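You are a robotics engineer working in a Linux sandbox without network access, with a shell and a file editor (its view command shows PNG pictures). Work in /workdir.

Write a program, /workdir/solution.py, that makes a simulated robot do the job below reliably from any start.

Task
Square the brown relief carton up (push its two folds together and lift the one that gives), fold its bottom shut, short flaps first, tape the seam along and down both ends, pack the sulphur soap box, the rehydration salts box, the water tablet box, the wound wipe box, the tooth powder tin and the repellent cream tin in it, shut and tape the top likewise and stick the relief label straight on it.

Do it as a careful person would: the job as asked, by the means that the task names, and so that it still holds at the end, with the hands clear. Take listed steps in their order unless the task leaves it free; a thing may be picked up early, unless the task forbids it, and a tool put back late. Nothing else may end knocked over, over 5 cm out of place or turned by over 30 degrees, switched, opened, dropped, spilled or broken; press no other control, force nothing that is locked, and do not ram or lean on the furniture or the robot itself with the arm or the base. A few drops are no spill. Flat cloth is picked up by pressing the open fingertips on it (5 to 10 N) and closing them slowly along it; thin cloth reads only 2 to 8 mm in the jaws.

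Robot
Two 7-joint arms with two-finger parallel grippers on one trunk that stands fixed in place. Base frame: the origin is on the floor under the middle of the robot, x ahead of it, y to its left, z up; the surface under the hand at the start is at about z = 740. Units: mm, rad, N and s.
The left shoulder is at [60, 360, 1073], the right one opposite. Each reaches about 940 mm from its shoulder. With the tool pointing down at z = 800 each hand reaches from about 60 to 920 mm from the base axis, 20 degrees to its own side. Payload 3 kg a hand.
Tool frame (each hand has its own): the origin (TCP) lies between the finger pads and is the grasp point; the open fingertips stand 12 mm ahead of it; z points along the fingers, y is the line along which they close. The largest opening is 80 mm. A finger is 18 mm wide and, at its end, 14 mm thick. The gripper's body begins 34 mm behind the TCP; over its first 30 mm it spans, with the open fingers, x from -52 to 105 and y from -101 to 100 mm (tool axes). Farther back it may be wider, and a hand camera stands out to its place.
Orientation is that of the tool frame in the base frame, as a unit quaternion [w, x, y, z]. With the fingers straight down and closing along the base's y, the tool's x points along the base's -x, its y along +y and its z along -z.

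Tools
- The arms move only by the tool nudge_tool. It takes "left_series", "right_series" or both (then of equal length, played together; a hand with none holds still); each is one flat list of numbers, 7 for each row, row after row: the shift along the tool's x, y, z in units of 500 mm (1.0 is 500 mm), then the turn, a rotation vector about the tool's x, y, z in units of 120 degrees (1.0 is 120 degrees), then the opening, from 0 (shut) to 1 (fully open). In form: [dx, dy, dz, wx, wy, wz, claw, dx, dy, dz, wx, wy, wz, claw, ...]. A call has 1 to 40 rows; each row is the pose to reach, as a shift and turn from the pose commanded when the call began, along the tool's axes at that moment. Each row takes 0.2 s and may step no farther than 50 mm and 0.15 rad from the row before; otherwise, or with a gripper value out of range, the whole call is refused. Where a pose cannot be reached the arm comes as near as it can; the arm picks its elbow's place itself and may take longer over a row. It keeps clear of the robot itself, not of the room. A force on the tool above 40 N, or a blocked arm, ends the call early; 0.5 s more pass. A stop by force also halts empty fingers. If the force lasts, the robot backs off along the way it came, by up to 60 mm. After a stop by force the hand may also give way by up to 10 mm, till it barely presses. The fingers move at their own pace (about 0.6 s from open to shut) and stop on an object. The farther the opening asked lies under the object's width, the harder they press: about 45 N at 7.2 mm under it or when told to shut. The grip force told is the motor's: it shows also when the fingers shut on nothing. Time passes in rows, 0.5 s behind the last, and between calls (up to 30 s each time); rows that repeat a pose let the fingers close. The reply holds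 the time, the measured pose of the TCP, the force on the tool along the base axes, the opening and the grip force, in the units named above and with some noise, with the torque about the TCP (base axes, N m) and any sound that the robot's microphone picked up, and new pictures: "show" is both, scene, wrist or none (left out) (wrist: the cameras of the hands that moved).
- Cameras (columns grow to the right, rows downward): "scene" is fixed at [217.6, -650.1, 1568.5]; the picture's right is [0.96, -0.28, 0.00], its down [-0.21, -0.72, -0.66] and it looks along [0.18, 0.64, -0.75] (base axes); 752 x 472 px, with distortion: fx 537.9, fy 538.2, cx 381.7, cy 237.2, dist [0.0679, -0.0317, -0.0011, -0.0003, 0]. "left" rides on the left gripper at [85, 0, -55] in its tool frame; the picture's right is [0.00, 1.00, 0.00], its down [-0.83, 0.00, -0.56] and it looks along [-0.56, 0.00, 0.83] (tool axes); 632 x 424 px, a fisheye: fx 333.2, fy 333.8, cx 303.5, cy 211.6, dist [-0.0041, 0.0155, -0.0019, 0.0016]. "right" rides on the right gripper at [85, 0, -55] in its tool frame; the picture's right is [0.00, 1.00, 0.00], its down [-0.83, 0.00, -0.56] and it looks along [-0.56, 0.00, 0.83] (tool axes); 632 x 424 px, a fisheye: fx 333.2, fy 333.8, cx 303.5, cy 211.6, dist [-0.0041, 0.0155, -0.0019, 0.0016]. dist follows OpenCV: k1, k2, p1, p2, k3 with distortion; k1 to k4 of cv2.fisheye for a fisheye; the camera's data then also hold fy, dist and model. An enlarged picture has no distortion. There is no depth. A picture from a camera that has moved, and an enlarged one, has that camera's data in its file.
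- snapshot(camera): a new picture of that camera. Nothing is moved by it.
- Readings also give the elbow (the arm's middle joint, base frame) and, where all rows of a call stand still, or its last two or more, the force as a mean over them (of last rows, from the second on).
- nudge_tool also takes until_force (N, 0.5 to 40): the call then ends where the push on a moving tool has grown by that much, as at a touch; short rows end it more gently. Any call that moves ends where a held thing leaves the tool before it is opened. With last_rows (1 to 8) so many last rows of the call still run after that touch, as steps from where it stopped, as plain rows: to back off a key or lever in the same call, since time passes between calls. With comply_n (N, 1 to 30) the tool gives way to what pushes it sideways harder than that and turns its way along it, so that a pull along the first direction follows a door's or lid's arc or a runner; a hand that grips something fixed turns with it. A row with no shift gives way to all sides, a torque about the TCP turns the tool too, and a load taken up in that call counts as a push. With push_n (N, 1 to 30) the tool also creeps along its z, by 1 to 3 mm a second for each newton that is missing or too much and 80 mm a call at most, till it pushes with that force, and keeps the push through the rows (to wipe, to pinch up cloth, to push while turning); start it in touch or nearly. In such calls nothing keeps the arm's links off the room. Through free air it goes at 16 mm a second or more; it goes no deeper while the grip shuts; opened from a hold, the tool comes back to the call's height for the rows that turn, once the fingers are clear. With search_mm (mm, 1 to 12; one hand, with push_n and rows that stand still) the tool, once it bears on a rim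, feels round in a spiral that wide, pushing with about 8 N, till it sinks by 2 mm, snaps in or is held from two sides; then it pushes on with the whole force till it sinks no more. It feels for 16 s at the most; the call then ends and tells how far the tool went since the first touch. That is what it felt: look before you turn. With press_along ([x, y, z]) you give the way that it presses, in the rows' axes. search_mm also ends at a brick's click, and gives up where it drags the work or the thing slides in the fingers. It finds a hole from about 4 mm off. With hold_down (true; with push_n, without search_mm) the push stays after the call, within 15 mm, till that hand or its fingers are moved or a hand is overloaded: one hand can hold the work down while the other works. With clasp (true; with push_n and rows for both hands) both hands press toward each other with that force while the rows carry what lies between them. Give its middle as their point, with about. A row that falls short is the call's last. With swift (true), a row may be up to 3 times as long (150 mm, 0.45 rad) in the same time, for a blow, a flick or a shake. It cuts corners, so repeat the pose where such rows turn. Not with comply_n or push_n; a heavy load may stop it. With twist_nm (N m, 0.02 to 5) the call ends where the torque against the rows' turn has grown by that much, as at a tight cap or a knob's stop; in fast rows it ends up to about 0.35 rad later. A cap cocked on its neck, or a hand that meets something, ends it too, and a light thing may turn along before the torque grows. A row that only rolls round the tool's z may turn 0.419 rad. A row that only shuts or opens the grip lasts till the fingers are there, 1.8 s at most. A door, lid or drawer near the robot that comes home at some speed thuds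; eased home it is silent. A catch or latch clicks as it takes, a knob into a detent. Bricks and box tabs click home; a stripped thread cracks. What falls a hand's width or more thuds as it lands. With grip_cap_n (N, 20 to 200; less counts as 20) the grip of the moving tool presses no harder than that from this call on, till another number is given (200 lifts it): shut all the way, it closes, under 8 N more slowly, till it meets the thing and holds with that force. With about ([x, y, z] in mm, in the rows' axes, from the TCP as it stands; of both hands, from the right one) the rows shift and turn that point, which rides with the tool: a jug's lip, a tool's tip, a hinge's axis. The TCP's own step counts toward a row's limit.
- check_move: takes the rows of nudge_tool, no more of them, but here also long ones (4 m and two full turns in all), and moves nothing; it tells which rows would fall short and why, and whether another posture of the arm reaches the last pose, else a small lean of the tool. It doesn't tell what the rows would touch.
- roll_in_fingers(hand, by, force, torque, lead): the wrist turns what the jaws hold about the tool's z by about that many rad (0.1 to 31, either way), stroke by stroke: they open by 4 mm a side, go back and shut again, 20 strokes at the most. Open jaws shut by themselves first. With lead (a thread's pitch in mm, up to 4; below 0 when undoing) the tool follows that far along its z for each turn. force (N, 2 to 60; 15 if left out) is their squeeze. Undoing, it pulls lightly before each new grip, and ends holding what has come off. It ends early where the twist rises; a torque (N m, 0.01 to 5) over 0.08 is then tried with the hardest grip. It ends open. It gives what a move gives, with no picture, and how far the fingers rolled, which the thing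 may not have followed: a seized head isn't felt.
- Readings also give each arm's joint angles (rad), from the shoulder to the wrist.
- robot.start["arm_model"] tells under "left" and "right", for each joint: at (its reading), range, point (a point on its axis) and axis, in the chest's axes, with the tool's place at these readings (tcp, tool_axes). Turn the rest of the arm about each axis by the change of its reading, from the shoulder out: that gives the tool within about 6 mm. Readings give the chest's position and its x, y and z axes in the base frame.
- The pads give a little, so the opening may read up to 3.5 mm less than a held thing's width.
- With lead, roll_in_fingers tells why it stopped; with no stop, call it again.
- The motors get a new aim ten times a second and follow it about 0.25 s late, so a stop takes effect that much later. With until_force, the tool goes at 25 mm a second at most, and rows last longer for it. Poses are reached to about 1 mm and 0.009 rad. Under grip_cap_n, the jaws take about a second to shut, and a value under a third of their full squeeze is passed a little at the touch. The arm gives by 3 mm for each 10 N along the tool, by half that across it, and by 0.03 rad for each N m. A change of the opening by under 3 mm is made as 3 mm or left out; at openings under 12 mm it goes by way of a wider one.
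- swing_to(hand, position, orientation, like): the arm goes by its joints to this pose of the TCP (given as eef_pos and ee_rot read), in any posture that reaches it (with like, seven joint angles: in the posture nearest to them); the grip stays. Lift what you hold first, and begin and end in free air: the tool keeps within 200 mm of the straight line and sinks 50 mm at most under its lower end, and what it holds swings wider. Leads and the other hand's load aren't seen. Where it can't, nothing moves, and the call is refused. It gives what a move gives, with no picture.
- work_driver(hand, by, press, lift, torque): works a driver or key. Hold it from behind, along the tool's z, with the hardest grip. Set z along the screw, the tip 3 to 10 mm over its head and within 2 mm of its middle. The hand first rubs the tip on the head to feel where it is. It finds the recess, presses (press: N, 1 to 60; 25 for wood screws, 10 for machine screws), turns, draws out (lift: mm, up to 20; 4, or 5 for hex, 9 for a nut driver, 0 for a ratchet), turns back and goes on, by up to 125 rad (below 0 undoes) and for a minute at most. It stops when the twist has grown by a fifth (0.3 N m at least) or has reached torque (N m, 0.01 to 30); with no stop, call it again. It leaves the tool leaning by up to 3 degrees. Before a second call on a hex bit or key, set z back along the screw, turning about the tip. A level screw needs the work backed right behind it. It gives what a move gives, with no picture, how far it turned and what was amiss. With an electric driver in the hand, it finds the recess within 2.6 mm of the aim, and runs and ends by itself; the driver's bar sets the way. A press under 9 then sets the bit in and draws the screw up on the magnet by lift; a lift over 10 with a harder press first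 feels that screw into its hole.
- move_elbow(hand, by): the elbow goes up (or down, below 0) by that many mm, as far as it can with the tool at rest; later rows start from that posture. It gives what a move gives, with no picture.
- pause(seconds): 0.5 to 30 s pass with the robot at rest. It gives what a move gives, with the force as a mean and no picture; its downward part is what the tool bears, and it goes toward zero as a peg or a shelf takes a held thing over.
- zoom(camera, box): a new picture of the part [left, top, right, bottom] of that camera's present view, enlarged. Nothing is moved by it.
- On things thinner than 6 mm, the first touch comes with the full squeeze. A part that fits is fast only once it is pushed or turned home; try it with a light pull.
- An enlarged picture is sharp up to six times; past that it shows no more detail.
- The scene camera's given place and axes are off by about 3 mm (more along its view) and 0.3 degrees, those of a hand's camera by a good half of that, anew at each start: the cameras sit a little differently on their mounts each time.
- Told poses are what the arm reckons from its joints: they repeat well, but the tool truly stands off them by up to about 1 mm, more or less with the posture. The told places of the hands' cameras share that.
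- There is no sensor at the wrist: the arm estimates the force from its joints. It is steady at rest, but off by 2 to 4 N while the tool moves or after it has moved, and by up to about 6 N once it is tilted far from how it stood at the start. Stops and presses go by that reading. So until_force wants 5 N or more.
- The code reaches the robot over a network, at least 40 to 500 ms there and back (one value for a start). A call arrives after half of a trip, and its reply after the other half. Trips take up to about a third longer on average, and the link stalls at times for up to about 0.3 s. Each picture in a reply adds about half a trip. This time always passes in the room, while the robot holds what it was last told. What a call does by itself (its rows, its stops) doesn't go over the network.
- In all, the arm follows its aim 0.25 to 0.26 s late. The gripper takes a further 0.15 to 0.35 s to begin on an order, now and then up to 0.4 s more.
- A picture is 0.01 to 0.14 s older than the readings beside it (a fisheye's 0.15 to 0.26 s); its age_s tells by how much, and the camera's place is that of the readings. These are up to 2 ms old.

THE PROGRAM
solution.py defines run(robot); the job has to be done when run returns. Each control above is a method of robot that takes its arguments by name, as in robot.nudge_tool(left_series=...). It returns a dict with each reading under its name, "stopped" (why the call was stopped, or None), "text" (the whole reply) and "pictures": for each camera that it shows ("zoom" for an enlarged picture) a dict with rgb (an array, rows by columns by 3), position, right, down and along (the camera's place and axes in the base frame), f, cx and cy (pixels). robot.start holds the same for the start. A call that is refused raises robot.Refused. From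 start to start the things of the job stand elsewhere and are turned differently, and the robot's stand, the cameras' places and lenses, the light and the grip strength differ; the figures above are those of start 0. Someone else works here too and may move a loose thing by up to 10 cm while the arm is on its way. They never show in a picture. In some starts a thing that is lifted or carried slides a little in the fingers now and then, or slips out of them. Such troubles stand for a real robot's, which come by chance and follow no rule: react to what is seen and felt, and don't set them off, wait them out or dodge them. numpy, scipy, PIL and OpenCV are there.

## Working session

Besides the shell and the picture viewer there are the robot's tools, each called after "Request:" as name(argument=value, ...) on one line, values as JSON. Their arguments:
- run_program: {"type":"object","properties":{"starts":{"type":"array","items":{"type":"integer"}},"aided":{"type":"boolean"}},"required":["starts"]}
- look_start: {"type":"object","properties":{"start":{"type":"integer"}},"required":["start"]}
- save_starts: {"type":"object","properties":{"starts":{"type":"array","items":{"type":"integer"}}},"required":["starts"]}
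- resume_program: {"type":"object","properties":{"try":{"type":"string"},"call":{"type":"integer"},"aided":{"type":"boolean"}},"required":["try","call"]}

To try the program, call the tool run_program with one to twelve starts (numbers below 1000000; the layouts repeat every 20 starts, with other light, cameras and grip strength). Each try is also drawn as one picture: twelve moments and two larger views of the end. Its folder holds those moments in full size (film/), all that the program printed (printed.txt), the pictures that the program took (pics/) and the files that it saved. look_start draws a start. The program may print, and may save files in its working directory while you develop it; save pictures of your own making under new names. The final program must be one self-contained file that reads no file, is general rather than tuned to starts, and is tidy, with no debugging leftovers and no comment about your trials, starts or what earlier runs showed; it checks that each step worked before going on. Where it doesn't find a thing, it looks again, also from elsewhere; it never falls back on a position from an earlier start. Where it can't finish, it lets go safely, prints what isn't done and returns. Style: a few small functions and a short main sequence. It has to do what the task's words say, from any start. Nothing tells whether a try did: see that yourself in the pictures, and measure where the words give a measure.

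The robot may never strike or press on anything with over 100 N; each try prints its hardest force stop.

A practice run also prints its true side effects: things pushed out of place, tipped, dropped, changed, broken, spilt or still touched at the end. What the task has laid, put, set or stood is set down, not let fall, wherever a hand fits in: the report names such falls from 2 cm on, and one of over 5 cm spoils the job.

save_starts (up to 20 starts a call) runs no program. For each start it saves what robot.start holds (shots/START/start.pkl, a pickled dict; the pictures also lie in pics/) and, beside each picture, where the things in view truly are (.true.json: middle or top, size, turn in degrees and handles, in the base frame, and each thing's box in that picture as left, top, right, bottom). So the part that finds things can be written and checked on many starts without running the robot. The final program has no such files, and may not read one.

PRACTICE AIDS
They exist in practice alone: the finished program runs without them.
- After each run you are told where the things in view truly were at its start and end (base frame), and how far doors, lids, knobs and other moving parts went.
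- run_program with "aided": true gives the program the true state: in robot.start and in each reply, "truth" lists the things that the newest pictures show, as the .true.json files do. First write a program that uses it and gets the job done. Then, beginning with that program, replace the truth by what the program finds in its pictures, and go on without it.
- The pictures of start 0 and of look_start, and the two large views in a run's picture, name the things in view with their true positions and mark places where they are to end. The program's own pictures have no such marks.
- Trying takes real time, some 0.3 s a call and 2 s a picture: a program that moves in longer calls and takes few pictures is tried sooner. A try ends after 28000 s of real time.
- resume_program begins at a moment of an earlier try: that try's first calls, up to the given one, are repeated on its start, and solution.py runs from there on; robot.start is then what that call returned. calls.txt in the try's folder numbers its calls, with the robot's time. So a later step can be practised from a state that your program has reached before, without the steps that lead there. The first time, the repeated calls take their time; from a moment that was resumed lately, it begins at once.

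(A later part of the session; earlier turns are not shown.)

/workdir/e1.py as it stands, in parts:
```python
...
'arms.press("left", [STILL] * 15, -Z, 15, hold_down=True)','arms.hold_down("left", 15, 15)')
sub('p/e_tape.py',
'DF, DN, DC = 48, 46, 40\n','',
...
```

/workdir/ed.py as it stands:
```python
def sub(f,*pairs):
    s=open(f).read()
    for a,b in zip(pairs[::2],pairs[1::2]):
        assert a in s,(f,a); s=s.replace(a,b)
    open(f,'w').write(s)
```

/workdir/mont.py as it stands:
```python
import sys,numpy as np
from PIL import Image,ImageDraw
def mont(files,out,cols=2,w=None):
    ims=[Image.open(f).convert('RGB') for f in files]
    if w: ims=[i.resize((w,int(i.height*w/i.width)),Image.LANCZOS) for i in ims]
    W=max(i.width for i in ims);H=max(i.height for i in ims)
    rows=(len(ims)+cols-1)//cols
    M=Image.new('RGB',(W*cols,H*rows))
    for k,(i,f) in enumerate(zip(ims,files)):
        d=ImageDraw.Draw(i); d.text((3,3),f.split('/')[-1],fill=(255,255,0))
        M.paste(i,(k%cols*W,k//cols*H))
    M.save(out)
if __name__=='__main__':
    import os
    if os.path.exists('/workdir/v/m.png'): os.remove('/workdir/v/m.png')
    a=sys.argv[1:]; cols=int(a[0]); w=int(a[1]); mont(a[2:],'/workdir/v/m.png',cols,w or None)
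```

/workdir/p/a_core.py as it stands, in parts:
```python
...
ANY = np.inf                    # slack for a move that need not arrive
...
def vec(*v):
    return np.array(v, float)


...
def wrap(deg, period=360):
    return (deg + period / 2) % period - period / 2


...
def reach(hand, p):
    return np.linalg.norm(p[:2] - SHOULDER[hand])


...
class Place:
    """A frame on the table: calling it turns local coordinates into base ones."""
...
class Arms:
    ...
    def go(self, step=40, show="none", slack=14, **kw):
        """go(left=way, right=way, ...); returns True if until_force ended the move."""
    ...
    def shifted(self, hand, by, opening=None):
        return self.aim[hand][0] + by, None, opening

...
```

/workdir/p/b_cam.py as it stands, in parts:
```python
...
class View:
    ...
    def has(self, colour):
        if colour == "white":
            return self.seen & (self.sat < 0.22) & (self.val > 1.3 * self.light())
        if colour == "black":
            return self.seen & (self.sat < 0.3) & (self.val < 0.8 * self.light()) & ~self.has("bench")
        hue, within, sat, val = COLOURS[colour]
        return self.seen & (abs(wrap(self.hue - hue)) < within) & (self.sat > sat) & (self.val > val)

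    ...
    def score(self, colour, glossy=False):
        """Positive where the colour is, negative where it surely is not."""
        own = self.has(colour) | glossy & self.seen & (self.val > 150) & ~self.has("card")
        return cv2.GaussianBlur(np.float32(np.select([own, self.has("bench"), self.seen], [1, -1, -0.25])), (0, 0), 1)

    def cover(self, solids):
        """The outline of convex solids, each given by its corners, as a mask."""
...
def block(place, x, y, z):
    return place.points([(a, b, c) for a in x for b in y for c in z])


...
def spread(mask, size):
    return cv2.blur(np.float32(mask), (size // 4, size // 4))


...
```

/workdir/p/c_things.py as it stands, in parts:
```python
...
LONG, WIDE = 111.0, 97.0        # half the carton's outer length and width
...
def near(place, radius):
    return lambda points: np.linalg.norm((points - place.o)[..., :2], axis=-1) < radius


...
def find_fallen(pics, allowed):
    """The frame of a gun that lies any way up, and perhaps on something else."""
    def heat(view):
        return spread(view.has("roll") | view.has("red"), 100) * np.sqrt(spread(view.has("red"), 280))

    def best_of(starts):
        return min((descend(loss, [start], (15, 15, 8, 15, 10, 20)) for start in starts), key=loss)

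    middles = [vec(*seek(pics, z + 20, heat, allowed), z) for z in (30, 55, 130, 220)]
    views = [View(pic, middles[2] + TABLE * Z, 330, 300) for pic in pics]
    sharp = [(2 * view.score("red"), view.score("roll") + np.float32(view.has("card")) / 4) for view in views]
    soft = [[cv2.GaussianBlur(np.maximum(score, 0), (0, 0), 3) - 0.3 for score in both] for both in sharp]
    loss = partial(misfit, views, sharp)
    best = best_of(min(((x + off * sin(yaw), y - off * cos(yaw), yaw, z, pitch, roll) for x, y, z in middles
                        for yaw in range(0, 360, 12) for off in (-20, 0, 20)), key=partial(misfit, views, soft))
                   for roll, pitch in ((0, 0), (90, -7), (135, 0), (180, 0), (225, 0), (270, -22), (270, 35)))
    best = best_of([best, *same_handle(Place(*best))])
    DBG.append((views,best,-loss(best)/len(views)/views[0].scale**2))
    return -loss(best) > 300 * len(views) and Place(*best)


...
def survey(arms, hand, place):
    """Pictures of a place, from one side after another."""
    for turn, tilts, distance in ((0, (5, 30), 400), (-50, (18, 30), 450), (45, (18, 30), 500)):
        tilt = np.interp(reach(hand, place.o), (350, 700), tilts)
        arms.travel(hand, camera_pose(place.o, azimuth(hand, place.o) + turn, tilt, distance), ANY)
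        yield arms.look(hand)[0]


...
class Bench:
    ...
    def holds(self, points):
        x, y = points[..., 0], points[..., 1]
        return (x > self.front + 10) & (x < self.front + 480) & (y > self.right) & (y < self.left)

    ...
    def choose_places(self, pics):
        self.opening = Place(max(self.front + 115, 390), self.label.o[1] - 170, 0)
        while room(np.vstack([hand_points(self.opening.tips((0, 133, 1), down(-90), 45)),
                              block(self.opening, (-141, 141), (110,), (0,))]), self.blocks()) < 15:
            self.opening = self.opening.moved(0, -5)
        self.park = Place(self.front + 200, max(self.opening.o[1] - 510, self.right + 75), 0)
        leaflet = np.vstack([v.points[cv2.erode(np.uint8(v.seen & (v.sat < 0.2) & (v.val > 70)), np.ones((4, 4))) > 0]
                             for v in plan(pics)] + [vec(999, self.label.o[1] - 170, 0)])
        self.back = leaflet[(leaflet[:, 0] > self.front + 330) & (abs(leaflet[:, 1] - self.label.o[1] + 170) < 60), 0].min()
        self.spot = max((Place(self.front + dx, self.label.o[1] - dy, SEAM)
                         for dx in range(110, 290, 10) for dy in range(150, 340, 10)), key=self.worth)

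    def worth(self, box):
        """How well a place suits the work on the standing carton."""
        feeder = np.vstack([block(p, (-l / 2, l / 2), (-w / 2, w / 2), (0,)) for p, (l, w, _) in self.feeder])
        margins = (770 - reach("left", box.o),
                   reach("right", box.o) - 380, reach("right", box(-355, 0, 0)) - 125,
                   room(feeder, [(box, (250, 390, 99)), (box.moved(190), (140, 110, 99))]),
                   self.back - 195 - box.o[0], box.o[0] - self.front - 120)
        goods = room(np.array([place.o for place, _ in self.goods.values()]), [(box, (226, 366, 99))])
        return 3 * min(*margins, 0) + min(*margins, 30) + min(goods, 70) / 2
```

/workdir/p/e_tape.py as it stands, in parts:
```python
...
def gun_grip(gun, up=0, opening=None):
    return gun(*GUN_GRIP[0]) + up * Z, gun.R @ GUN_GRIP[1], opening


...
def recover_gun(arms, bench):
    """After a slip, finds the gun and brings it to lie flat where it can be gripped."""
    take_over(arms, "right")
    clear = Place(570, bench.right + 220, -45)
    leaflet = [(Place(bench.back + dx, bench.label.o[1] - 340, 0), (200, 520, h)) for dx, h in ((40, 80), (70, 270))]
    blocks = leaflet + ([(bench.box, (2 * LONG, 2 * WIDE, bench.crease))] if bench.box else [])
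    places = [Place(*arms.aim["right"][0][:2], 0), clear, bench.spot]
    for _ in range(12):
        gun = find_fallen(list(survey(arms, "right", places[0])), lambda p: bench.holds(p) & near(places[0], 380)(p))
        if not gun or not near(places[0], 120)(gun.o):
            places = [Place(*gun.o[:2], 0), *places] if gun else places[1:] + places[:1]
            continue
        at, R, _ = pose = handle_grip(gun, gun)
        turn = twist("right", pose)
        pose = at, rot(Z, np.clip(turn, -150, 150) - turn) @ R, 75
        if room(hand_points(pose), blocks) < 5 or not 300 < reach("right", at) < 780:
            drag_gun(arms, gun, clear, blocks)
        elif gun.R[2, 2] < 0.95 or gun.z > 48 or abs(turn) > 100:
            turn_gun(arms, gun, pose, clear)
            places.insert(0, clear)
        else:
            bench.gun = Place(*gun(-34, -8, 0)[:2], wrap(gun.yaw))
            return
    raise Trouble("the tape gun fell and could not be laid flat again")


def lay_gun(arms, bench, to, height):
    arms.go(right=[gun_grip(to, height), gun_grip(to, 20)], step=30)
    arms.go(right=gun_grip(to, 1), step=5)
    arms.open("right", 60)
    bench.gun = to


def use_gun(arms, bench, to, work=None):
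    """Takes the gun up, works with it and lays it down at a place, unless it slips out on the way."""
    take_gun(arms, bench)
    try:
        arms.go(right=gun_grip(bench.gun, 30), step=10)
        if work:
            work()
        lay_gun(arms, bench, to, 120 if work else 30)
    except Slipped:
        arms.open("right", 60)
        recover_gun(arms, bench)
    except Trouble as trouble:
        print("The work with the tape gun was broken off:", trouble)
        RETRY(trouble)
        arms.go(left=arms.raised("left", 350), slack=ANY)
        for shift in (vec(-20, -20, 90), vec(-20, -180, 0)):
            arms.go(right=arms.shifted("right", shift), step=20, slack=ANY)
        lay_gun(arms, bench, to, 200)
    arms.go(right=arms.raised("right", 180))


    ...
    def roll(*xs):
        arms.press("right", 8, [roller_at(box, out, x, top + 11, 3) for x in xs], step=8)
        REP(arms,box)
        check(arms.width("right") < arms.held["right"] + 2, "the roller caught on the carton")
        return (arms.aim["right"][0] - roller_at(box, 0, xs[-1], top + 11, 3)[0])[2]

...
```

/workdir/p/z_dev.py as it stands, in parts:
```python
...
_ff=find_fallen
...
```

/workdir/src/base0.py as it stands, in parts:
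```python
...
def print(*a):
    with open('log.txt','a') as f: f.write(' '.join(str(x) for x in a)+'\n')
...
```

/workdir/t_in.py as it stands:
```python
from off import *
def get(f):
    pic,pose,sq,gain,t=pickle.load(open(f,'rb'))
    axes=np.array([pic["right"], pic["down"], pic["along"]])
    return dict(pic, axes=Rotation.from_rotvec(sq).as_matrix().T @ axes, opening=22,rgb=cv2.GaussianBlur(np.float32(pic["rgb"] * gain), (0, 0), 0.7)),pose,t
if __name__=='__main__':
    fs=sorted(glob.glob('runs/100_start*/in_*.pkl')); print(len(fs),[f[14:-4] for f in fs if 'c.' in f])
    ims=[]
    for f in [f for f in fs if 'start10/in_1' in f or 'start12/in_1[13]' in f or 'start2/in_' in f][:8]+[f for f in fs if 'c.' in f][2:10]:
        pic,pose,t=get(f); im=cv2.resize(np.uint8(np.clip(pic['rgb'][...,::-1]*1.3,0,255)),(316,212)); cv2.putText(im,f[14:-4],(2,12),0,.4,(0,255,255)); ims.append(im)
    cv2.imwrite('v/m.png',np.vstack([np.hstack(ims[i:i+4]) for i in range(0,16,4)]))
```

```bash
cd /workdir; cp -r p p_bak7; grep -nE "^>|RETRY|TROUBLE|left the|stopped|thud" runs/126_start4/short.txt | tail -22 | cut -c1-200; echo; grep -nE "^>|RETRY|TROUBLE|left the|fallen|thud" runs/126_start2/short.txt | tail -22 | cut -c1-200; echo; grep -nE -B6 -A3 "thud" runs/126_start9/log.txt | cut -c1-200 | tail -30
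```

```text
13:>> make room for the carton @8
14:>> lay the tape gun ready @8
16:> take_gun @12
20:RETRY 26 stopped in row 4 (right hand): the force on the tool passed its limit at 40 N (the readings are from after the stop); the commanded pose is now the measured one ['use_gun:1049', 'lay_gun:1
22:RETRY 29 stopped in row 8 (right hand): the force on the tool passed its limit at 40 N (the readings are from after the stop); the commanded pose is now the measured one ['park_gun:1171', 'move_gun
27:RETRY 45 a thing was nowhere to be seen ['park_gun:1171', 'move_gun:1065', 'search:622']
31:RETRY 59 a thing was nowhere to be seen ['park_gun:1171', 'move_gun:1065', 'search:622']
35:TROUBLE 73 a thing was nowhere to be seen ['steps:1573', 'attempt:1476', 'park_gun:1171', 'move_gun:1065', 'search:622']

40:> take_gun @124
43:> stroke @136
52:158[438] r[519,-526,1048] F[0,0,-4] w0.0 q[-0.9,0.6,0.4,1.5,0.4,2.2,0.6] in row 8 (right hand): the held thing left the tool; the commanded pose is now the measured one
53:   158 TEXT ['heard: thud']
54:> recover_gun @159
55:  fallen@174 [641, -352, 207, 31, 0, -5] 8370 | 
56:  fallen@186 [536, -207, 229, 183, -57, 62] 12615 | 
57:  fallen@198 [525, -232, 189, 199, -23, 133] 12680 | 
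58:> drag_gun @198
59:  fallen@216 [530, -257, 178, 192, -26, 143] 11951 | 
60:> drag_gun @216
61:  fallen@234 [532, -276, 187, 176, -27, 133] 10164 | 
62:> drag_gun @234
63:  fallen@252 [524, -329, 196, 165, -27, 125] 12025 | 
64:  fallen@264 [500, -337, 196, 192, -25, 128] 12028 | 
65:> drag_gun @264
66:  fallen@282 [503, -364, 184, 188, -29, 141] 12264 | 
67:> turn_gun @282
69:RETRY 285 stopped in row 2 (right hand): the force on the tool passed its limit at 40 N (the readings are from after the stop); the commanded pose is now the measured one ['tape_shut:1164', 'use_gu
72:RETRY 294 a pose was out of reach ['tape_shut:1159', 'flatten:1091']
76:RETRY 306 a pose was out of reach ['tape_shut:1159', 'flatten:1094']
80:TROUBLE 321 a pose was out of reach ['steps:1573', 'attempt:1476', 'tape_shut:1159', 'flatten:1094', 'check:32']

375-  fit@282 repellent (663,230,45.1)  0.93 | [664,230,754] y-23 t0
376-283[719] l[662,230,792] F[0,-1,0] q[0.2,0.6,0.0,1.9,-0.0,0.6,-0.8] 
377-284[721] l[663,230,766] F[-1,-1,1] q[0.2,0.7,0.0,1.9,-0.0,0.5,-0.8] 
378-285[724] l[662,231,767] F[-1,0,4] w48.8 q[0.2,0.7,0.0,1.9,-0.0,0.5,-0.8] 
379-> stow @285 repellent cream tin left
380-286[726] l[663,230,961] F[0,-1,1] q[0.2,0.3,0.0,1.9,-0.0,0.9,-0.8] in row 6 (left hand): the held thing left the tool; the commanded pose is now the measured one
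381:   286 TEXT ['heard: thud']
382-287[728] l[663,230,961] F[0,-1,1] q[0.2,0.3,0.0,1.9,-0.0,0.9,-0.8] 
383-> relocate @287 repellent cream tin
384-288[729] l[662,230,1009] F[-1,-2,0] q[0.2,0.3,0.0,1.9,-0.0,1.0,-0.8] 
--
584-440[1107] r[317,-355,955] F[-7,-1,-4] w24.0 q[-0.9,0.1,0.4,2.6,0.6,1.7,-0.5] 
585-   440 TEXT ['heard: snap']
586-     rep [-6.2  3.9 -3.6] 24.0 31.0
587-441[1110] r[344,-336,1052] F[-2,3,-4] w22.0 q[-0.9,-0.2,0.5,2.5,0.7,2.0,0.1] 
588-442[1112] l[418,-26,965] F[-1,-2,-1] q[-1.0,0.0,1.8,2.5,-0.0,0.3,-0.1] 
589-443[1115] r[539,-515,1015] F[-2,4,5] w25.8 q[-0.8,0.7,0.3,1.4,0.4,2.2,0.6] 
590:   443 TEXT ['heard: thud']
591-444[1120] r[481,-570,790] F[1,-1,-3] w22.0 q[-0.9,0.4,0.5,2.6,0.5,-0.1,-1.1] 
592-445[1122] r[481,-570,774] F[1,0,5] w22.0 q[-0.9,0.5,0.5,2.6,0.5,-0.1,-1.1] 
593-446[1124] r[482,-570,775] F[0,0,0] q[-0.9,0.5,0.5,2.6,0.5,-0.1,-1.1] 
```

```bash
cd /workdir; sed -n 555,625p runs/126_start9/log.txt | cut -c1-210; ls runs/126_start9/film runs/126_start9/*.jpg | tail -40 | tr '\n' ' '
```

```text
426[1074] r[587,-154,1040] F[-1,4,-2] w22.0 q[-0.5,0.6,0.7,1.7,0.7,1.6,0.9] 
     rep [ 1.5  3.2 -2.5] 22.0 30.8
427[1077] r[552,-180,1035] F[0,4,4] w22.0 q[-0.6,0.5,0.7,1.9,0.7,1.7,0.8] 
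   427 TEXT ['heard: rip, rip']
     rep [2.  2.9 4.1] 22.0 30.6
428[1079] l[366,-110,941] F[1,-2,-1] q[-0.9,-0.4,1.9,2.4,-0.1,0.2,1.0] 
429[1083] r[464,-247,1035] F[-2,5,5] w22.0 q[-0.7,0.2,0.6,2.2,0.7,1.8,0.6] 
   429 TEXT ['heard: rip, rip']
     rep [1.9 5.2 4.6] 22.0 30.8
430[1086] l[536,-149,884] F[-2,-1,-1] q[-1.8,-0.7,2.5,1.8,0.8,0.5,-0.7] 
431[1087] l[537,-149,852] F[0,-1,-1] q[-1.7,-0.8,2.5,1.8,1.0,0.5,-0.7] 
432[1090] l[536,-149,848] F[-4,2,14] q[-1.7,-0.8,2.5,1.8,1.0,0.5,-0.7] 
433[1091] r[429,-273,1035] F[-1,5,6] w22.0 q[-0.8,0.1,0.6,2.3,0.7,1.8,0.5] 
   433 TEXT ['heard: rip']
     rep [2.1 4.2 5.6] 22.0 30.6
  z -0.2 8.5 30.6
434[1095] r[292,-375,968] F[-3,5,-4] w22.0 q[-1.0,0.0,0.3,2.6,0.6,1.8,-0.8] 
435[1098] r[275,-387,942] F[-6,1,-3] w22.0 q[-1.0,0.1,0.3,2.6,0.5,1.8,-0.9] 
   435 TEXT ['heard: rip']
     rep [-3.9  4.7 -2.8] 22.0 31.5
436[1101] r[274,-387,907] F[-7,-1,-3] w24.0 q[-1.0,0.2,0.3,2.6,0.5,1.7,-1.0] 
   436 TEXT ['heard: rip']
     rep [-6.1  3.7 -2.7] 24.0 31.2
437[1102] r[287,-378,923] F[-7,0,-4] w24.0 q[-0.9,0.2,0.3,2.6,0.5,1.7,-0.9] 
     rep [-5.3  4.5 -4.3] 24.0 31.4
438[1104] r[298,-369,938] F[-6,1,-5] w24.0 q[-0.9,0.1,0.3,2.6,0.6,1.7,-0.7] 
     rep [-4.   4.4 -5.2] 24.0 30.7
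439[1105] r[309,-362,948] F[-6,1,-4] w24.0 q[-0.9,0.1,0.3,2.6,0.6,1.7,-0.6] 
     rep [-4.4  4.2 -4.2] 24.0 30.8
440[1107] r[317,-355,955] F[-7,-1,-4] w24.0 q[-0.9,0.1,0.4,2.6,0.6,1.7,-0.5] 
   440 TEXT ['heard: snap']
     rep [-6.2  3.9 -3.6] 24.0 31.0
441[1110] r[344,-336,1052] F[-2,3,-4] w22.0 q[-0.9,-0.2,0.5,2.5,0.7,2.0,0.1] 
442[1112] l[418,-26,965] F[-1,-2,-1] q[-1.0,0.0,1.8,2.5,-0.0,0.3,-0.1] 
443[1115] r[539,-515,1015] F[-2,4,5] w25.8 q[-0.8,0.7,0.3,1.4,0.4,2.2,0.6] 
   443 TEXT ['heard: thud']
444[1120] r[481,-570,790] F[1,-1,-3] w22.0 q[-0.9,0.4,0.5,2.6,0.5,-0.1,-1.1] 
445[1122] r[481,-570,774] F[1,0,5] w22.0 q[-0.9,0.5,0.5,2.6,0.5,-0.1,-1.1] 
446[1124] r[482,-570,775] F[0,0,0] q[-0.9,0.5,0.5,2.6,0.5,-0.1,-1.1] 
447[1126] r[482,-569,920] F[1,0,-3] q[-0.9,-0.0,0.5,2.6,0.5,0.3,-1.0] 
448[1130] l[600,-7,1072] F[-1,-1,0] q[-0.5,0.7,1.3,1.7,-0.4,1.1,-0.9] r[380,-446,1076] F[-1,0,-1] q[-0.6,-0.7,0.2,2.7,0.4,1.2,-2.0] 
449[1131] l[600,-7,1072] F[-1,-1,0] q[-0.5,0.7,1.3,1.8,-0.4,1.1,-0.9] 
450[1134]S l[600,-9,1075] F[0,-2,-2] q[0.3,0.3,0.3,1.8,0.3,1.0,-1.3] 
451[1135] l[601,-8,1075] F[0,-2,-1] q[0.3,0.3,0.3,1.8,0.3,1.0,-1.4] 
452[1136] l[601,-8,1075] F[0,-1,-1] q[0.3,0.3,0.3,1.8,0.3,1.0,-1.4] r[380,-446,1076] F[-1,0,1] q[-0.6,-0.7,0.2,2.7,0.4,1.2,-2.0] 
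  fit@452 carton (498,-228,38.3) [1, 91, 92, 94, 99] 0.97 | C[441,-151,787] y37 t90 I[500,-228,748] ftf 90 ktf 90 ltf 90 lw 91 rtf 90 rw 91
  tails,centre [90, 76, 1.1, -0.4]
  tape [1. 1. 1.]
>> put the tape gun back @452
453[1137] r[380,-446,1076] F[-1,0,1] q[-0.6,-0.7,0.2,2.7,0.4,1.2,-2.0] 
454[1141]S r[496,-536,1058] F[0,0,0] q[-0.4,-0.1,0.1,2.2,0.0,1.2,-0.0] 
455[1142] r[497,-537,1059] F[0,1,0] q[-0.4,-0.1,0.1,2.2,0.0,1.2,-0.0] 
456[1143] r[497,-537,1059] F[0,0,-1] q[-0.4,-0.1,0.1,2.2,0.0,1.2,-0.0] 
  fit@456 gun (614,-546,2.5)  0.96 | [612,-547,769] y2 t0
> take_gun @456
457[1144] r[497,-537,1059] F[0,0,-1] q[-0.4,-0.1,0.1,2.2,0.0,1.2,-0.0] 
458[1145]S r[552,-525,1053] F[0,0,-1] q[-0.4,-0.0,0.1,2.2,0.0,1.1,0.0] 
459[1146] r[552,-525,1054] F[1,0,-1] q[-0.4,-0.0,0.1,2.2,0.0,1.1,-0.0] 
460[1147] r[552,-525,1054] F[1,0,0] q[-0.4,-0.0,0.1,2.2,0.0,1.1,-0.0] 
  fit@460 gun (613,-546,2.7)  0.96 | [612,-547,769] y2 t0
461[1148] r[552,-525,1054] F[1,0,0] q[-0.4,-0.0,0.1,2.2,0.0,1.1,-0.0] 
462[1150]S r[569,-568,1010] F[1,1,-1] q[-0.4,-0.0,0.0,2.4,0.3,0.5,-0.7] 
463[1152] r[570,-568,841] F[0,1,-1] q[-0.5,0.4,0.2,2.4,0.5,0.1,-0.9] 
464[1153] r[570,-568,841] F[0,1,-1] q[-0.5,0.4,0.2,2.4,0.5,0.1,-0.9] 
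  fit@464 gun (618,-546,2.2)  0.89 | [612,-547,769] y2 t0
465[1154] r[570,-568,815] F[0,-2,0] q[-0.6,0.4,0.2,2.4,0.5,0.1,-0.9] 
466[1157] r[569,-568,770] F[0,0,0] q[-0.6,0.6,0.3,2.3,0.5,-0.0,-1.0] 
467[1159] r[569,-568,770] F[0,0,0] w22.0 q[-0.6,0.6,0.3,2.3,0.5,-0.0,-1.0] 
468[1161] r[570,-568,799] F[1,1,-6] w22.0 q[-0.6,0.5,0.2,2.3,0.5,0.0,-0.9] 
469[1164] r[486,-571,789] F[0,0,-5] w22.0 q[-0.9,0.4,0.5,2.6,0.6,-0.1,-1.1] 
470[1165] r[486,-571,771] F[0,0,-5] w22.0 q[-0.9,0.5,0.5,2.5,0.6,-0.2,-1.1] 
runs/126_start9/fit_301_carton.jpg runs/126_start9/fit_308_repellent.jpg runs/126_start9/fit_318_repellent.jpg runs/126_start9/fit_322_tooth.jpg runs/126_start9/fit_332_tooth.jpg runs/126_start9/fit_334_carton.jpg runs/126_start9/fit_350_carton.jpg runs/126_start9/fit_361_carton.jpg runs/126_start9/fit_365_gun.jpg runs/126_start9/fit_369_gun.jpg runs/126_start9/fit_394_carton.jpg runs/126_start9/fit_398_carton.jpg runs/126_start9/fit_409_carton.jpg runs/126_start9/fit_413_gun.jpg runs/126_start9/fit_417_gun.jpg runs/126_start9/fit_452_carton.jpg runs/126_start9/fit_456_gun.jpg runs/126_start9/fit_460_gun.jpg runs/126_start9/fit_464_gun.jpg runs/126_start9/fit_476_gun.jpg runs/126_start9/fit_482_carton.jpg runs/126_start9/fit_486_label.jpg runs/126_start9/fit_513_label.jpg runs/126_start9/tape_151.jpg runs/126_start9/tape_394.jpg runs/126_start9/tape_452.jpg  runs/126_start9/film: 00_0s.png 01_38s.png 02_63s.png 03_99s.png 04_181s.png 05_298s.png 06_374s.png 07_546s.png 08_750s.png 09_1009s.png 10_1120s.png 11_1266s.png 
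```

```bash
cd /workdir; grep -n "stroke @136" -A48 runs/126_start2/log.txt | cut -c1-210
```

```text
176:> stroke @136
177-137[384] r[526,-810,998] F[1,0,-6] w21.8 q[-0.9,0.3,0.1,2.0,0.3,0.7,-1.0] 
178-138[388]S r[609,-404,1183] F[0,1,-6] w21.8 q[-0.8,0.7,0.7,1.2,0.6,2.2,1.1] 
179-139[392] r[641,-151,1067] F[0,-1,-6] w21.8 q[-0.5,0.7,0.8,1.5,0.7,1.7,1.1] 
180-140[395] r[633,-158,1105] F[4,4,-5] w22.6 q[-0.5,0.7,0.8,1.5,0.7,1.7,1.2] 
181-   140 TEXT ['heard: rip, rip']
182-     rep [ 5.9  0.9 -5.2] 22.6 40.0
183-141[398] r[597,-182,1132] F[1,1,-6] w21.8 q[-0.7,0.5,0.8,1.7,0.8,1.7,1.0] 
184-     rep [ 0.9  0.2 -6.3] 21.8 40.0
185-142[402] r[561,-207,1126] F[1,2,2] w21.8 q[-0.7,0.4,0.8,1.8,0.8,1.8,0.9] 
186-   142 TEXT ['heard: rip, rip']
187-     rep [2.1 0.6 1.7] 21.8 40.2
188-143[404] l[378,-126,1035] F[1,0,0] q[0.6,0.0,0.5,2.3,-0.7,0.6,1.3] 
189-144[407] r[470,-269,1126] F[1,1,4] w21.8 q[-0.9,0.1,0.7,2.1,0.8,2.0,0.7] 
190-   144 TEXT ['heard: rip, rip']
191-     rep [1.7 0.5 4.1] 21.8 40.3
192-145[410] l[547,-174,975] F[-1,3,-1] q[0.5,0.5,0.4,1.8,-0.2,0.6,-0.0] 
193-146[411] l[546,-175,944] F[-1,0,0] q[0.5,0.6,0.3,1.8,-0.2,0.5,0.0] 
194-147[414] l[547,-176,943] F[-1,1,14] q[0.5,0.6,0.3,1.8,-0.2,0.5,0.0] 
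195-148[416] r[434,-293,1127] F[2,0,4] w21.8 q[-0.9,-0.0,0.7,2.2,0.8,2.0,0.6] 
196-   148 TEXT ['heard: rip']
197-     rep [ 1.1 -1.   3.9] 21.8 39.9
198-  z -0.7 6.5 39.9
199-149[419] r[293,-389,1058] F[0,0,-7] w21.8 q[-1.0,-0.2,0.3,2.6,0.6,2.1,-0.7] 
200-150[423] r[275,-401,1033] F[-3,-4,-6] w21.8 q[-1.0,-0.1,0.3,2.6,0.6,2.0,-0.8] 
201-   150 TEXT ['heard: rip']
202-     rep [-5.2 -1.7 -5.7] 21.8 39.9
203-151[425] r[274,-402,998] F[-7,-6,-7] w22.8 q[-1.0,-0.0,0.3,2.6,0.5,1.9,-0.9] 
204-   151 TEXT ['heard: rip']
205-     rep [-9.4 -1.1 -6.6] 22.8 39.9
206-152[427] r[287,-392,1013] F[-6,-4,-7] w22.8 q[-1.0,-0.1,0.3,2.6,0.6,1.9,-0.7] 
207-     rep [-6.9  0.4 -7.2] 22.8 40.1
208-153[428] r[298,-384,1027] F[-4,-6,-7] w22.8 q[-1.0,-0.1,0.3,2.6,0.6,2.0,-0.6] 
209-     rep [-7.  -2.2 -6.8] 22.8 40.0
210-154[429] r[309,-378,1038] F[-3,-3,-5] w22.8 q[-0.9,-0.2,0.3,2.6,0.6,2.0,-0.5] 
211-     rep [-4.  -0.4 -5.4] 22.8 40.4
212-155[431] r[318,-371,1045] F[-5,-2,-7] w22.8 q[-1.0,-0.2,0.4,2.5,0.7,2.0,-0.4] 
213-   155 TEXT ['heard: snap']
214-     rep [-5.2  1.1 -7.2] 22.8 40.0
215-156[434] r[345,-354,1142] F[0,-1,-6] w22.1 q[-1.0,-0.3,0.4,2.4,0.7,2.2,0.1] 
216-157[436] l[433,-47,1054] F[0,0,-2] q[0.3,-0.1,0.5,2.4,0.2,0.6,-0.3] 
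217-158[438] r[519,-526,1048] F[0,0,-4] w0.0 q[-0.9,0.6,0.4,1.5,0.4,2.2,0.6] in row 8 (right hand): the held thing left the tool; the commanded pose is now the measured one
218-   158 TEXT ['heard: thud']
219-159[440] r[519,-526,1047] F[1,0,-5] q[-0.9,0.6,0.4,1.5,0.4,2.2,0.6] 
220-> recover_gun @159
221-160[441] l[433,-47,1054] F[-1,0,-1] q[0.3,-0.1,0.5,2.3,0.2,0.6,-0.3] 
222-161[444]S l[451,539,1100] F[-1,1,-1] q[-0.4,-0.4,-0.0,2.4,-0.0,1.1,-0.4] 
223-162[447] l[449,541,1100] F[0,-1,1] q[-0.4,-0.4,-0.0,2.4,-0.0,1.1,-0.4] 
224-163[448] r[519,-526,1048] F[0,-1,-4] q[-0.9,0.6,0.4,1.5,0.4,2.2,0.6] 
```

```bash
cd /workdir; ls runs/126_start2/film runs/126_start2/pics | tr '\n' ' ' | cut -c1-1500; grep edges runs/126_start{2,9}/short.txt; grep -h "TEXT.*thud" -B1 runs/1[012]*/log.txt | grep -v TEXT | grep -v "^--" | cut -c1-170 | tail -40
```

```text
runs/126_start2/film: 00_0s.png 01_26s.png 02_61s.png 03_86s.png 04_124s.png 05_188s.png 06_284s.png 07_367s.png 08_507s.png 09_627s.png 10_816s.png 11_817s.png  runs/126_start2/pics: 000_left.json 000_left.png 000_right.json 000_right.png 000_scene.json 000_scene.png 004_left.json 004_left.png 004_right.json 004_right.png 008_left.json 008_left.png 008_right.json 008_right.png 011_left.json 011_left.png 011_right.json 011_right.png 020_left.json 020_left.png 037_left.json 037_left.png 054_right.json 054_right.png 059_right.json 059_right.png 064_right.json 064_right.png 080_right.json 080_right.png 084_right.json 084_right.png 093_right.json 093_right.png 106_left.json 106_left.png 106_right.json 106_right.png 121_left.json 121_left.png 121_right.json 121_right.png 128_left.json 128_left.png 128_right.json 128_right.png 137_left.json 137_left.png 137_right.json 137_right.png 145_left.json 145_left.png 145_right.json 145_right.png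 155_right.json 155_right.png 157_right.json 157_right.png 162_right.json 162_right.png 166_right.json 166_right.png 203_right.json 203_right.png 208_right.json 208_right.png 212_right.json 212_right.png 216_right.json 216_right.png 221_right.json 221_right.png 225_right.json 225_right.png 230_right.json 230_right.png 234_right.json 234_right.png 238_right.json 238_right.png 249_right.json 249_right.png 253_right.json 253_right.png 258_right.json 258_right.png 268_right.json 268_right.png 273_right.json 273_right.png 277_right.json 277_right.png 288_
runs/126_start2/short.txt:edges 372.0 -964.0 308.0 798.0 open (487,-279,0.0) park (572,-789,0.0) spot (502,-254,33.0) worth 11
runs/126_start9/short.txt:edges 320.0 -864.0 404.0 770.0 open (435,-178,0.0) park (520,-688,0.0) spot (500,-233,33.0) worth 53
336[839] r[543,-508,1060] F[1,2,1] w0.0 q[-0.8,0.3,0.4,1.7,0.2,1.8,0.2] in row 6 (right hand): the held thing left the tool; the commanded pose is now the measured one
287[741] l[665,95,984] F[-1,1,-1] q[0.0,0.3,0.4,2.0,0.4,0.6,-1.2] in row 6 (left hand): the held thing left the tool; the commanded pose is now the measured one
121[334]S r[399,-646,1026] F[0,2,-1] w0.0 q[-1.0,-0.4,0.3,2.6,0.4,0.7,-1.0] (right hand): the held thing left the tool; the commanded pose is now the measured one
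122[340] r[636,-329,1214] F[2,0,0] q[-0.7,0.7,0.6,1.2,0.7,2.1,1.2] 
116[321] r[476,-658,890] F[2,-3,0] q[-1.0,0.2,0.4,2.5,0.4,0.3,-1.1] 
144[369] r[476,-659,1010] F[0,-1,2] q[-0.3,-0.1,-0.3,2.5,0.3,0.6,-0.9] 
116[321] r[476,-658,890] F[2,-3,0] q[-1.0,0.2,0.4,2.5,0.4,0.3,-1.1] 
144[374] r[476,-658,1010] F[2,0,1] q[-0.3,-0.1,-0.3,2.5,0.3,0.6,-0.9] 
237[563] r[596,-445,1124] F[2,0,0] q[-1.0,0.8,0.9,1.3,0.4,2.1,1.0] 
338[782] r[485,-613,950] F[0,-1,0] q[-2.2,0.5,1.6,2.5,-0.4,0.5,-0.7] 
164[415] r[528,-604,1001] F[0,-1,0] w0.0 q[-1.0,-0.1,0.5,2.4,0.4,0.5,-0.8] in row 5 (right hand): the held thing left the tool; the commanded pose is now the measured one
132[232] l[537,-199,902] F[-1,1,1] q[0.4,0.7,0.5,1.6,-0.3,0.7,-0.6] r[540,-411,933] F[0,-1,1] q[0.0,0.0,-0.2,2.4,0.2,0.7,-1.9] 
225[603] r[369,-594,1000] F[0,-1,2] w0.0 q[-1.0,-0.5,0.3,2.8,0.6,0.6,-1.1] in row 5 (right hand): the held thing left the tool; the commanded pose is now the measured one
158[438] r[519,-526,1048] F[0,0,-4] w0.0 q[-0.9,0.6,0.4,1.5,0.4,2.2,0.6] in row 8 (right hand): the held thing left the tool; the commanded pose is now the measured one
286[726] l[663,230,961] F[0,-1,1] q[0.2,0.3,0.0,1.9,-0.0,0.9,-0.8] in row 6 (left hand): the held thing left the tool; the commanded pose is now the measured one
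443[1115] r[539,-515,1015] F[-2,4,5] w25.8 q[-0.8,0.7,0.3,1.4,0.4,2.2,0.6] 
```

View /workdir/runs/126_start9/film/10_1120s.png

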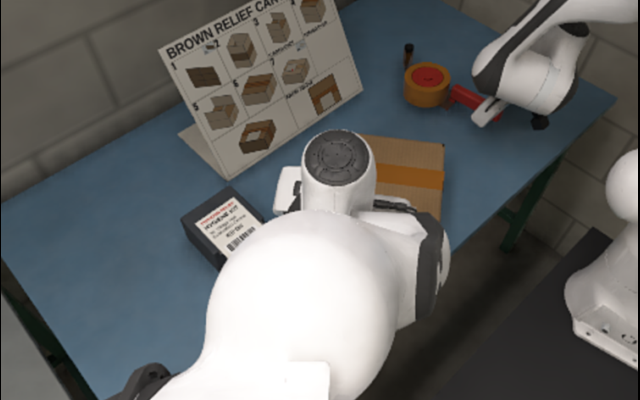

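```bash
cd /workdir; cat > t_in2.py <<'E'
from t_in import *
def held(pic):
    hue,sat,val=cv2.split(cv2.cvtColor(pic['rgb'][230:400:2,150:480:2],cv2.COLOR_RGB2HSV))
    return (abs(wrap(hue-1))<12)&(sat>0.25)&(val>30)
fs=sorted(glob.glob('runs/100_start*/in_*.pkl')); ref=None; out=[];ims=[]
for f in fs:
    pic,pose,t=get(f); m=held(pic)
    if f[-5]=='a': ref=m; continue
    out.append((f[14:-4],round((m^ref).sum()/ref.sum(),2)))
    if f[-5]=='c' and len(ims)<12: ims.append(np.dstack([ref*255,m*255,m*0]).astype('uint8'))
print(out)
for n in('034','037'):
    rgb=cv2.imread(f'runs/127_start4/pics/{n}_right.png')[...,::-1]; m=held({'rgb':np.float32(rgb)}); print(n,(m^ref).sum()/ref.sum()); ims.append(np.dstack([ref*255,m*255,m*0]).astype('uint8'))
ims+=[ims[0]*0]*(16-len(ims))
cv2.imwrite('v/m.png',np.vstack([np.hstack(ims[i:i+4]) for i in range(0,16,4)]))
E
python3 t_in2.py
```

```text
[('10/in_042b', np.float64(0.16)), ('10/in_128b', np.float64(0.18)), ('10/in_131c', np.float64(0.33)), ('10/in_150d', np.float64(0.28)), ('10/in_311b', np.float64(0.16)), ('10/in_314c', np.float64(0.27)), ('10/in_333d', np.float64(0.39)), ('12/in_030b', np.float64(0.05)), ('12/in_115b', np.float64(0.08)), ('12/in_118c', np.float64(0.07)), ('12/in_136d', np.float64(0.07)), ('12/in_169b', np.float64(0.06)), ('12/in_172c', np.float64(0.06)), ('12/in_190d', np.float64(0.07)), ('12/in_224b', np.float64(0.06)), ('12/in_227c', np.float64(0.06)), ('12/in_246d', np.float64(0.05)), ('12/in_280b', np.float64(0.08)), ('12/in_283c', np.float64(0.06)), ('12/in_301d', np.float64(0.05)), ('2/in_055b', np.float64(0.12)), ('2/in_140b', np.float64(0.32)), ('2/in_143c', np.float64(0.24)), ('2/in_162d', np.float64(0.31)), ('2/in_375b', np.float64(0.04)), ('2/in_378c', np.float64(0.2)), ('2/in_397d', np.float64(0.22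)), ('3/in_030b', np.float64(0.03)), ('3/in_115b', np.float64(0.01)), ('3/in_118c', np.float64(0.12)), ('3/in_137d', np.float64(0.1)), ('3/in_341b', np.float64(0.02)), ('3/in_344c', np.float64(0.11)), ('4/in_026b', np.float64(0.06)), ('4/in_111b', np.float64(0.21)), ('4/in_114c', np.float64(0.17)), ('4/in_133d', np.float64(0.13)), ('4/in_294b', np.float64(0.08)), ('4/in_297c', np.float64(0.34)), ('4/in_316d', np.float64(0.19)), ('5/in_059b', np.float64(0.03)), ('7/in_034b', np.float64(0.02)), ('7/in_119b', np.float64(0.05)), ('8/in_046b', np.float64(0.09))]
034 1.0101549053356282
037 1.063855421686747
```

View /workdir/v/m.png

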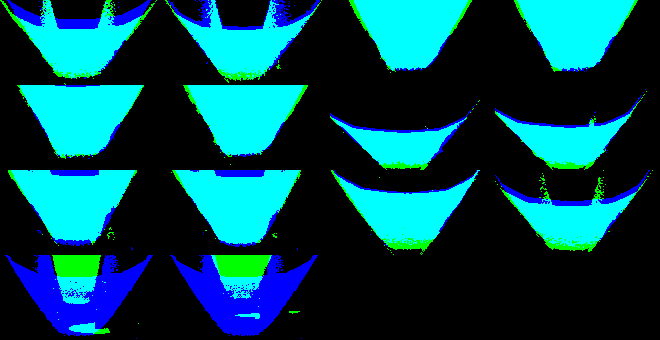

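```bash
cd /workdir; python3 - <<'E'
from ed import sub
sub('p/e_tape.py',
'''    arms.go(right=[gun_grip(to, height), gun_grip(to, 20)], step=30)
    arms.go(right=gun_grip(to, 1), step=5)
''','''    """The last part goes by touch, as the gun may have slid in the fingers."""
    arms.go(right=[gun_grip(to, height), gun_grip(to, 45)], step=30)
    arms.go(right=gun_grip(to, 1), step=5, until_force=8)
''',
'gun_grip(bench.gun, 30), step=10)','gun_grip(bench.gun, 45), step=10)',
'120 if work else 30','120 if work else 45',
'''        for shift in (vec(-20, -20, 90), vec(-20, -180, 0)):
            arms.go(right=arms.shifted("right", shift), step=20, slack=ANY)
''','''        arms.go(right=arms.shifted("right", vec(-20, -20, 90)), step=20, slack=ANY)
''',
'''    places = [Place(*arms.aim["right"][0][:2], 0), clear, bench.spot]
''','''    carton = [block(bench.box, (-LONG, LONG), (-WIDE, WIDE), (0, bench.crease))] if bench.box else []
    places = [Place(*arms.aim["right"][0][:2], 0), clear, bench.spot]
''')
E
grep -n "find_fallen" p/*.py; ls t_*.py; sed -n 1,30p off.py; ls runs/*/fallen_*.jpg | wc -l; python3 mont.py 1 900 runs/126_start2/fallen_174.jpg runs/126_start2/fallen_186.jpg runs/126_start2/fallen_198.jpg
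```

```text
p/c_things.py:113:def find_fallen(pics, allowed):
p/e_tape.py:69:        gun = find_fallen(list(survey(arms, "right", places[0])), lambda p: bench.holds(p) & near(places[0], 380)(p))
p/z_dev.py:58:_ff=find_fallen
p/z_dev.py:59:def find_fallen(pics,allowed):
t_col.py
t_cut.py
t_find.py
t_fit.py
t_g2.py
t_g3.py
t_g4.py
t_gain.py
t_gc.py
t_gf.py
t_grasp.py
t_in.py
t_in2.py
t_lab.py
t_leaf.py
t_match.py
t_mov.py
t_spot.py
t_wb.py
"""offline: the program's code plus loaders for a run's pictures"""
import glob,json,pickle,time,sys
exec(''.join(open(f).read() for f in sorted(glob.glob('/workdir/p/[a-y]_*.py'))))
def short(*a): print(*a)
from PIL import Image
def load(run,name):
    d=glob.glob(f'/workdir/runs/{run}*')[0]; 
    return loadf(f'{d}/pics/{name}.png',d)
def loadf(f,d):
    pic=json.load(open(f[:-4]+'.json')); pic['rgb']=np.array(Image.open(f).convert('RGB')); h=f[:-4].split('_')[-1]
    sq=pickle.load(open(d+'/bench.pkl','rb'))[0]
    axes=np.array([pic["right"], pic["down"], pic["along"]]); pic['position']=np.array(pic['position'])
    return dict(pic, axes=Rotation.from_rotvec(sq[h]).as_matrix().T @ axes, opening=80,rgb=cv2.GaussianBlur(np.float32(pic["rgb"] * sq['gain'][h]), (0, 0), 0.7))
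def overlay(views,solids,k=1.4):
    ims=[]
    for v in views:
        im=np.uint8(np.clip(k*cv2.cvtColor(cv2.merge([v.hue,v.sat,v.val]),cv2.COLOR_HSV2BGR),0,255))
        for s in solids: cv2.drawContours(im,cv2.findContours(v.cover([s]),cv2.RETR_LIST,cv2.CHAIN_APPROX_NONE)[0],-1,(255,0,255),1)
        ims.append(im)
    return np.hstack(ims)
CASES=[('106_start7',(175,179,183),(700,-220)),('106_start7',(304,308,312),(640,-350)),('100_start5',(86,90,95),(560,-600)),('100_start7',(172,176,180),(330,-790)),('100_start10',(391,396,400),(700,-290))]
import os
def last3(run,n):
    d=glob.glob(f'/workdir/runs/{run}*')[0]; return sorted(glob.glob(d+'/pics/*_right.png'))
59
```

View /workdir/v/m.png

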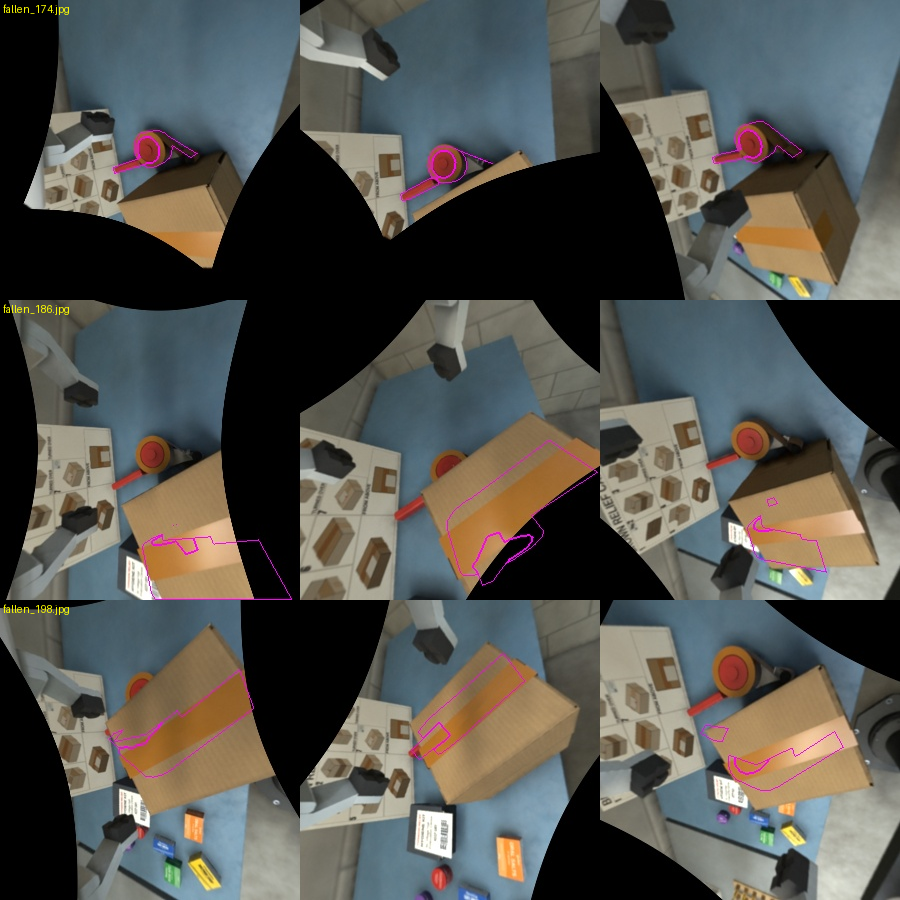

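```bash
cd /workdir; python3 - <<'E'
from ed import sub
sub('p/e_tape.py',
'''    carton = [block(bench.box, (-LONG, LONG), (-WIDE, WIDE), (0, bench.crease))] if bench.box else []
''','''    seam = [block(bench.box, (-LONG - 9, LONG + 9), (-40, 40), (0, bench.crease + 6))] if bench.box else []
''',
'''        gun = find_fallen(list(survey(arms, "right", places[0])), lambda p: bench.holds(p) & near(places[0], 380)(p))
''','''        pics = list(survey(arms, "right", places[0]))
        gun = find_fallen(pics, lambda p: bench.holds(p) & near(places[0], 380)(p), seam)
''')
sub('p/c_things.py',
'''def find_fallen(pics, allowed):
    """The frame of a gun that lies any way up, and perhaps on something else."""
    def heat(view):
        return spread(view.has("roll") | view.has("red"), 100) * np.sqrt(spread(view.has("red"), 280))
''','''def find_fallen(pics, allowed, seam):
    """The frame of a gun that lies any way up, and perhaps on something else; tape on the seam is not its roll."""
    def heat(view):
        return spread(view.has("roll") & (view.cover(seam) == 0) | view.has("red"), 100) * np.sqrt(spread(view.has("red"), 280))
''',
'''    sharp = [(2 * view.score("red"), view.score("roll") + np.float32(view.has("card")) / 4) for view in views]
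''','''    sharp = [(2 * view.score("red"), (view.score("roll") + np.float32(view.has("card")) / 4) * (1 - view.cover(seam)))
             for view in views]
''',
'''        self.park = Place(self.front + 200, max(self.opening.o[1] - 510, self.right + 75), 0)
''','',
'''key=self.worth)
''','''key=self.worth)
        self.park = Place(self.front + 200, max(min(self.opening.o[1] - 510, self.spot.o[1] - 480), self.right + 75), 0)
''',
'''        margins = (770 - reach("left", box.o),
                   reach("right", box.o) - 380, reach("right", box(-355, 0, 0)) - 125,
''','''        tail = box(-380, 0, 0)
        margins = (770 - reach("left", box.o), reach("right", box.o) - 380,
                   reach("right", tail) - 100, reach("right", tail - vec(53, 53, 0)) - 95,
''')
sub('p/z_dev.py','def find_fallen(pics,allowed):\n    g=_ff(pics,allowed)','def find_fallen(pics,allowed,seam):\n    g=_ff(pics,allowed,seam)')
E
cat t_spot.py; grep -n "left the tool" runs/126_start2/calls.txt | cut -c1-200; sed -n 168,176p runs/126_start2/calls.txt | cut -c1-160; grep "fit@12[0-9] carton" runs/126_start2/short.txt
```

```text
from off import *
from lay import L
FR={220:(0,1,3,7,8,11,12,17),270:(10,),320:(4,6,9,13,14,15),370:(2,5,16),420:(18,19)}
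BK={0:682,1:686,2:798,4:802,5:858,6:798,9:770,10:758,12:718}
for s in range(20):
    b=Bench.__new__(Bench); T=L[s]; b.front=[f for f in FR if s in FR[f]][0]; b.back=BK.get(s,b.front+450)
    t=T['relief label']; b.label=Place(*t['centre'][:2],t['yaw']+90)
    b.feeder=[(b.label.moved(28), (120, 118, 76)), (b.label, (110, 91, 76))]
    b.goods={n:(Place(*T[n]['centre'][:2],T[n]['yaw']),GOODS[n][1]) for n in GOODS if n in T}
    out=f'{s:2d} f{b.front} lab{t["centre"][:2]}'
    for lim in (0,400):
        spots=[Place(b.front + dx, b.label.o[1] - dy, SEAM) for dx in range(110, 290, 10) for dy in range(150, 340, 10)]
        box=max((p for p in spots if reach('right',p.o)>lim),key=b.worth)
        feeder = np.vstack([block(p, (-l / 2, l / 2), (-w / 2, w / 2), (0,)) for p, (l, w, _) in b.feeder])
        m=(770 - reach("left", box.o), reach("right", box(-355, 0, 0)) - 125, room(feeder, [(box, (250, 390, 99)), (box.moved(190), (140, 110, 99))]), b.back - 195 - box.o[0], box.o[0] - b.front - 120)
        out+=f'  {box.o[:2].astype(int).tolist()} {np.round(m).astype(int).tolist()}'
    print(out)
168 456.2 s swing_to
169 457.2 s nudge_tool
170 458.2 s nudge_tool
171 459.4 s nudge_tool
172 463.0 s swing_to
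173 464.0 s nudge_tool
174 465.0 s nudge_tool
175 476.1 s nudge_tool
176 478.5 s swing_to
  fit@124 carton (502,-253,34.6) [0, 94, 97, 95, 95] 0.83 | C[447,-173,881] y-146 t90 I[501,-254,921] fbf 90 kbf 90 kw 90 lbf 90 rbf 90 rw 90
```

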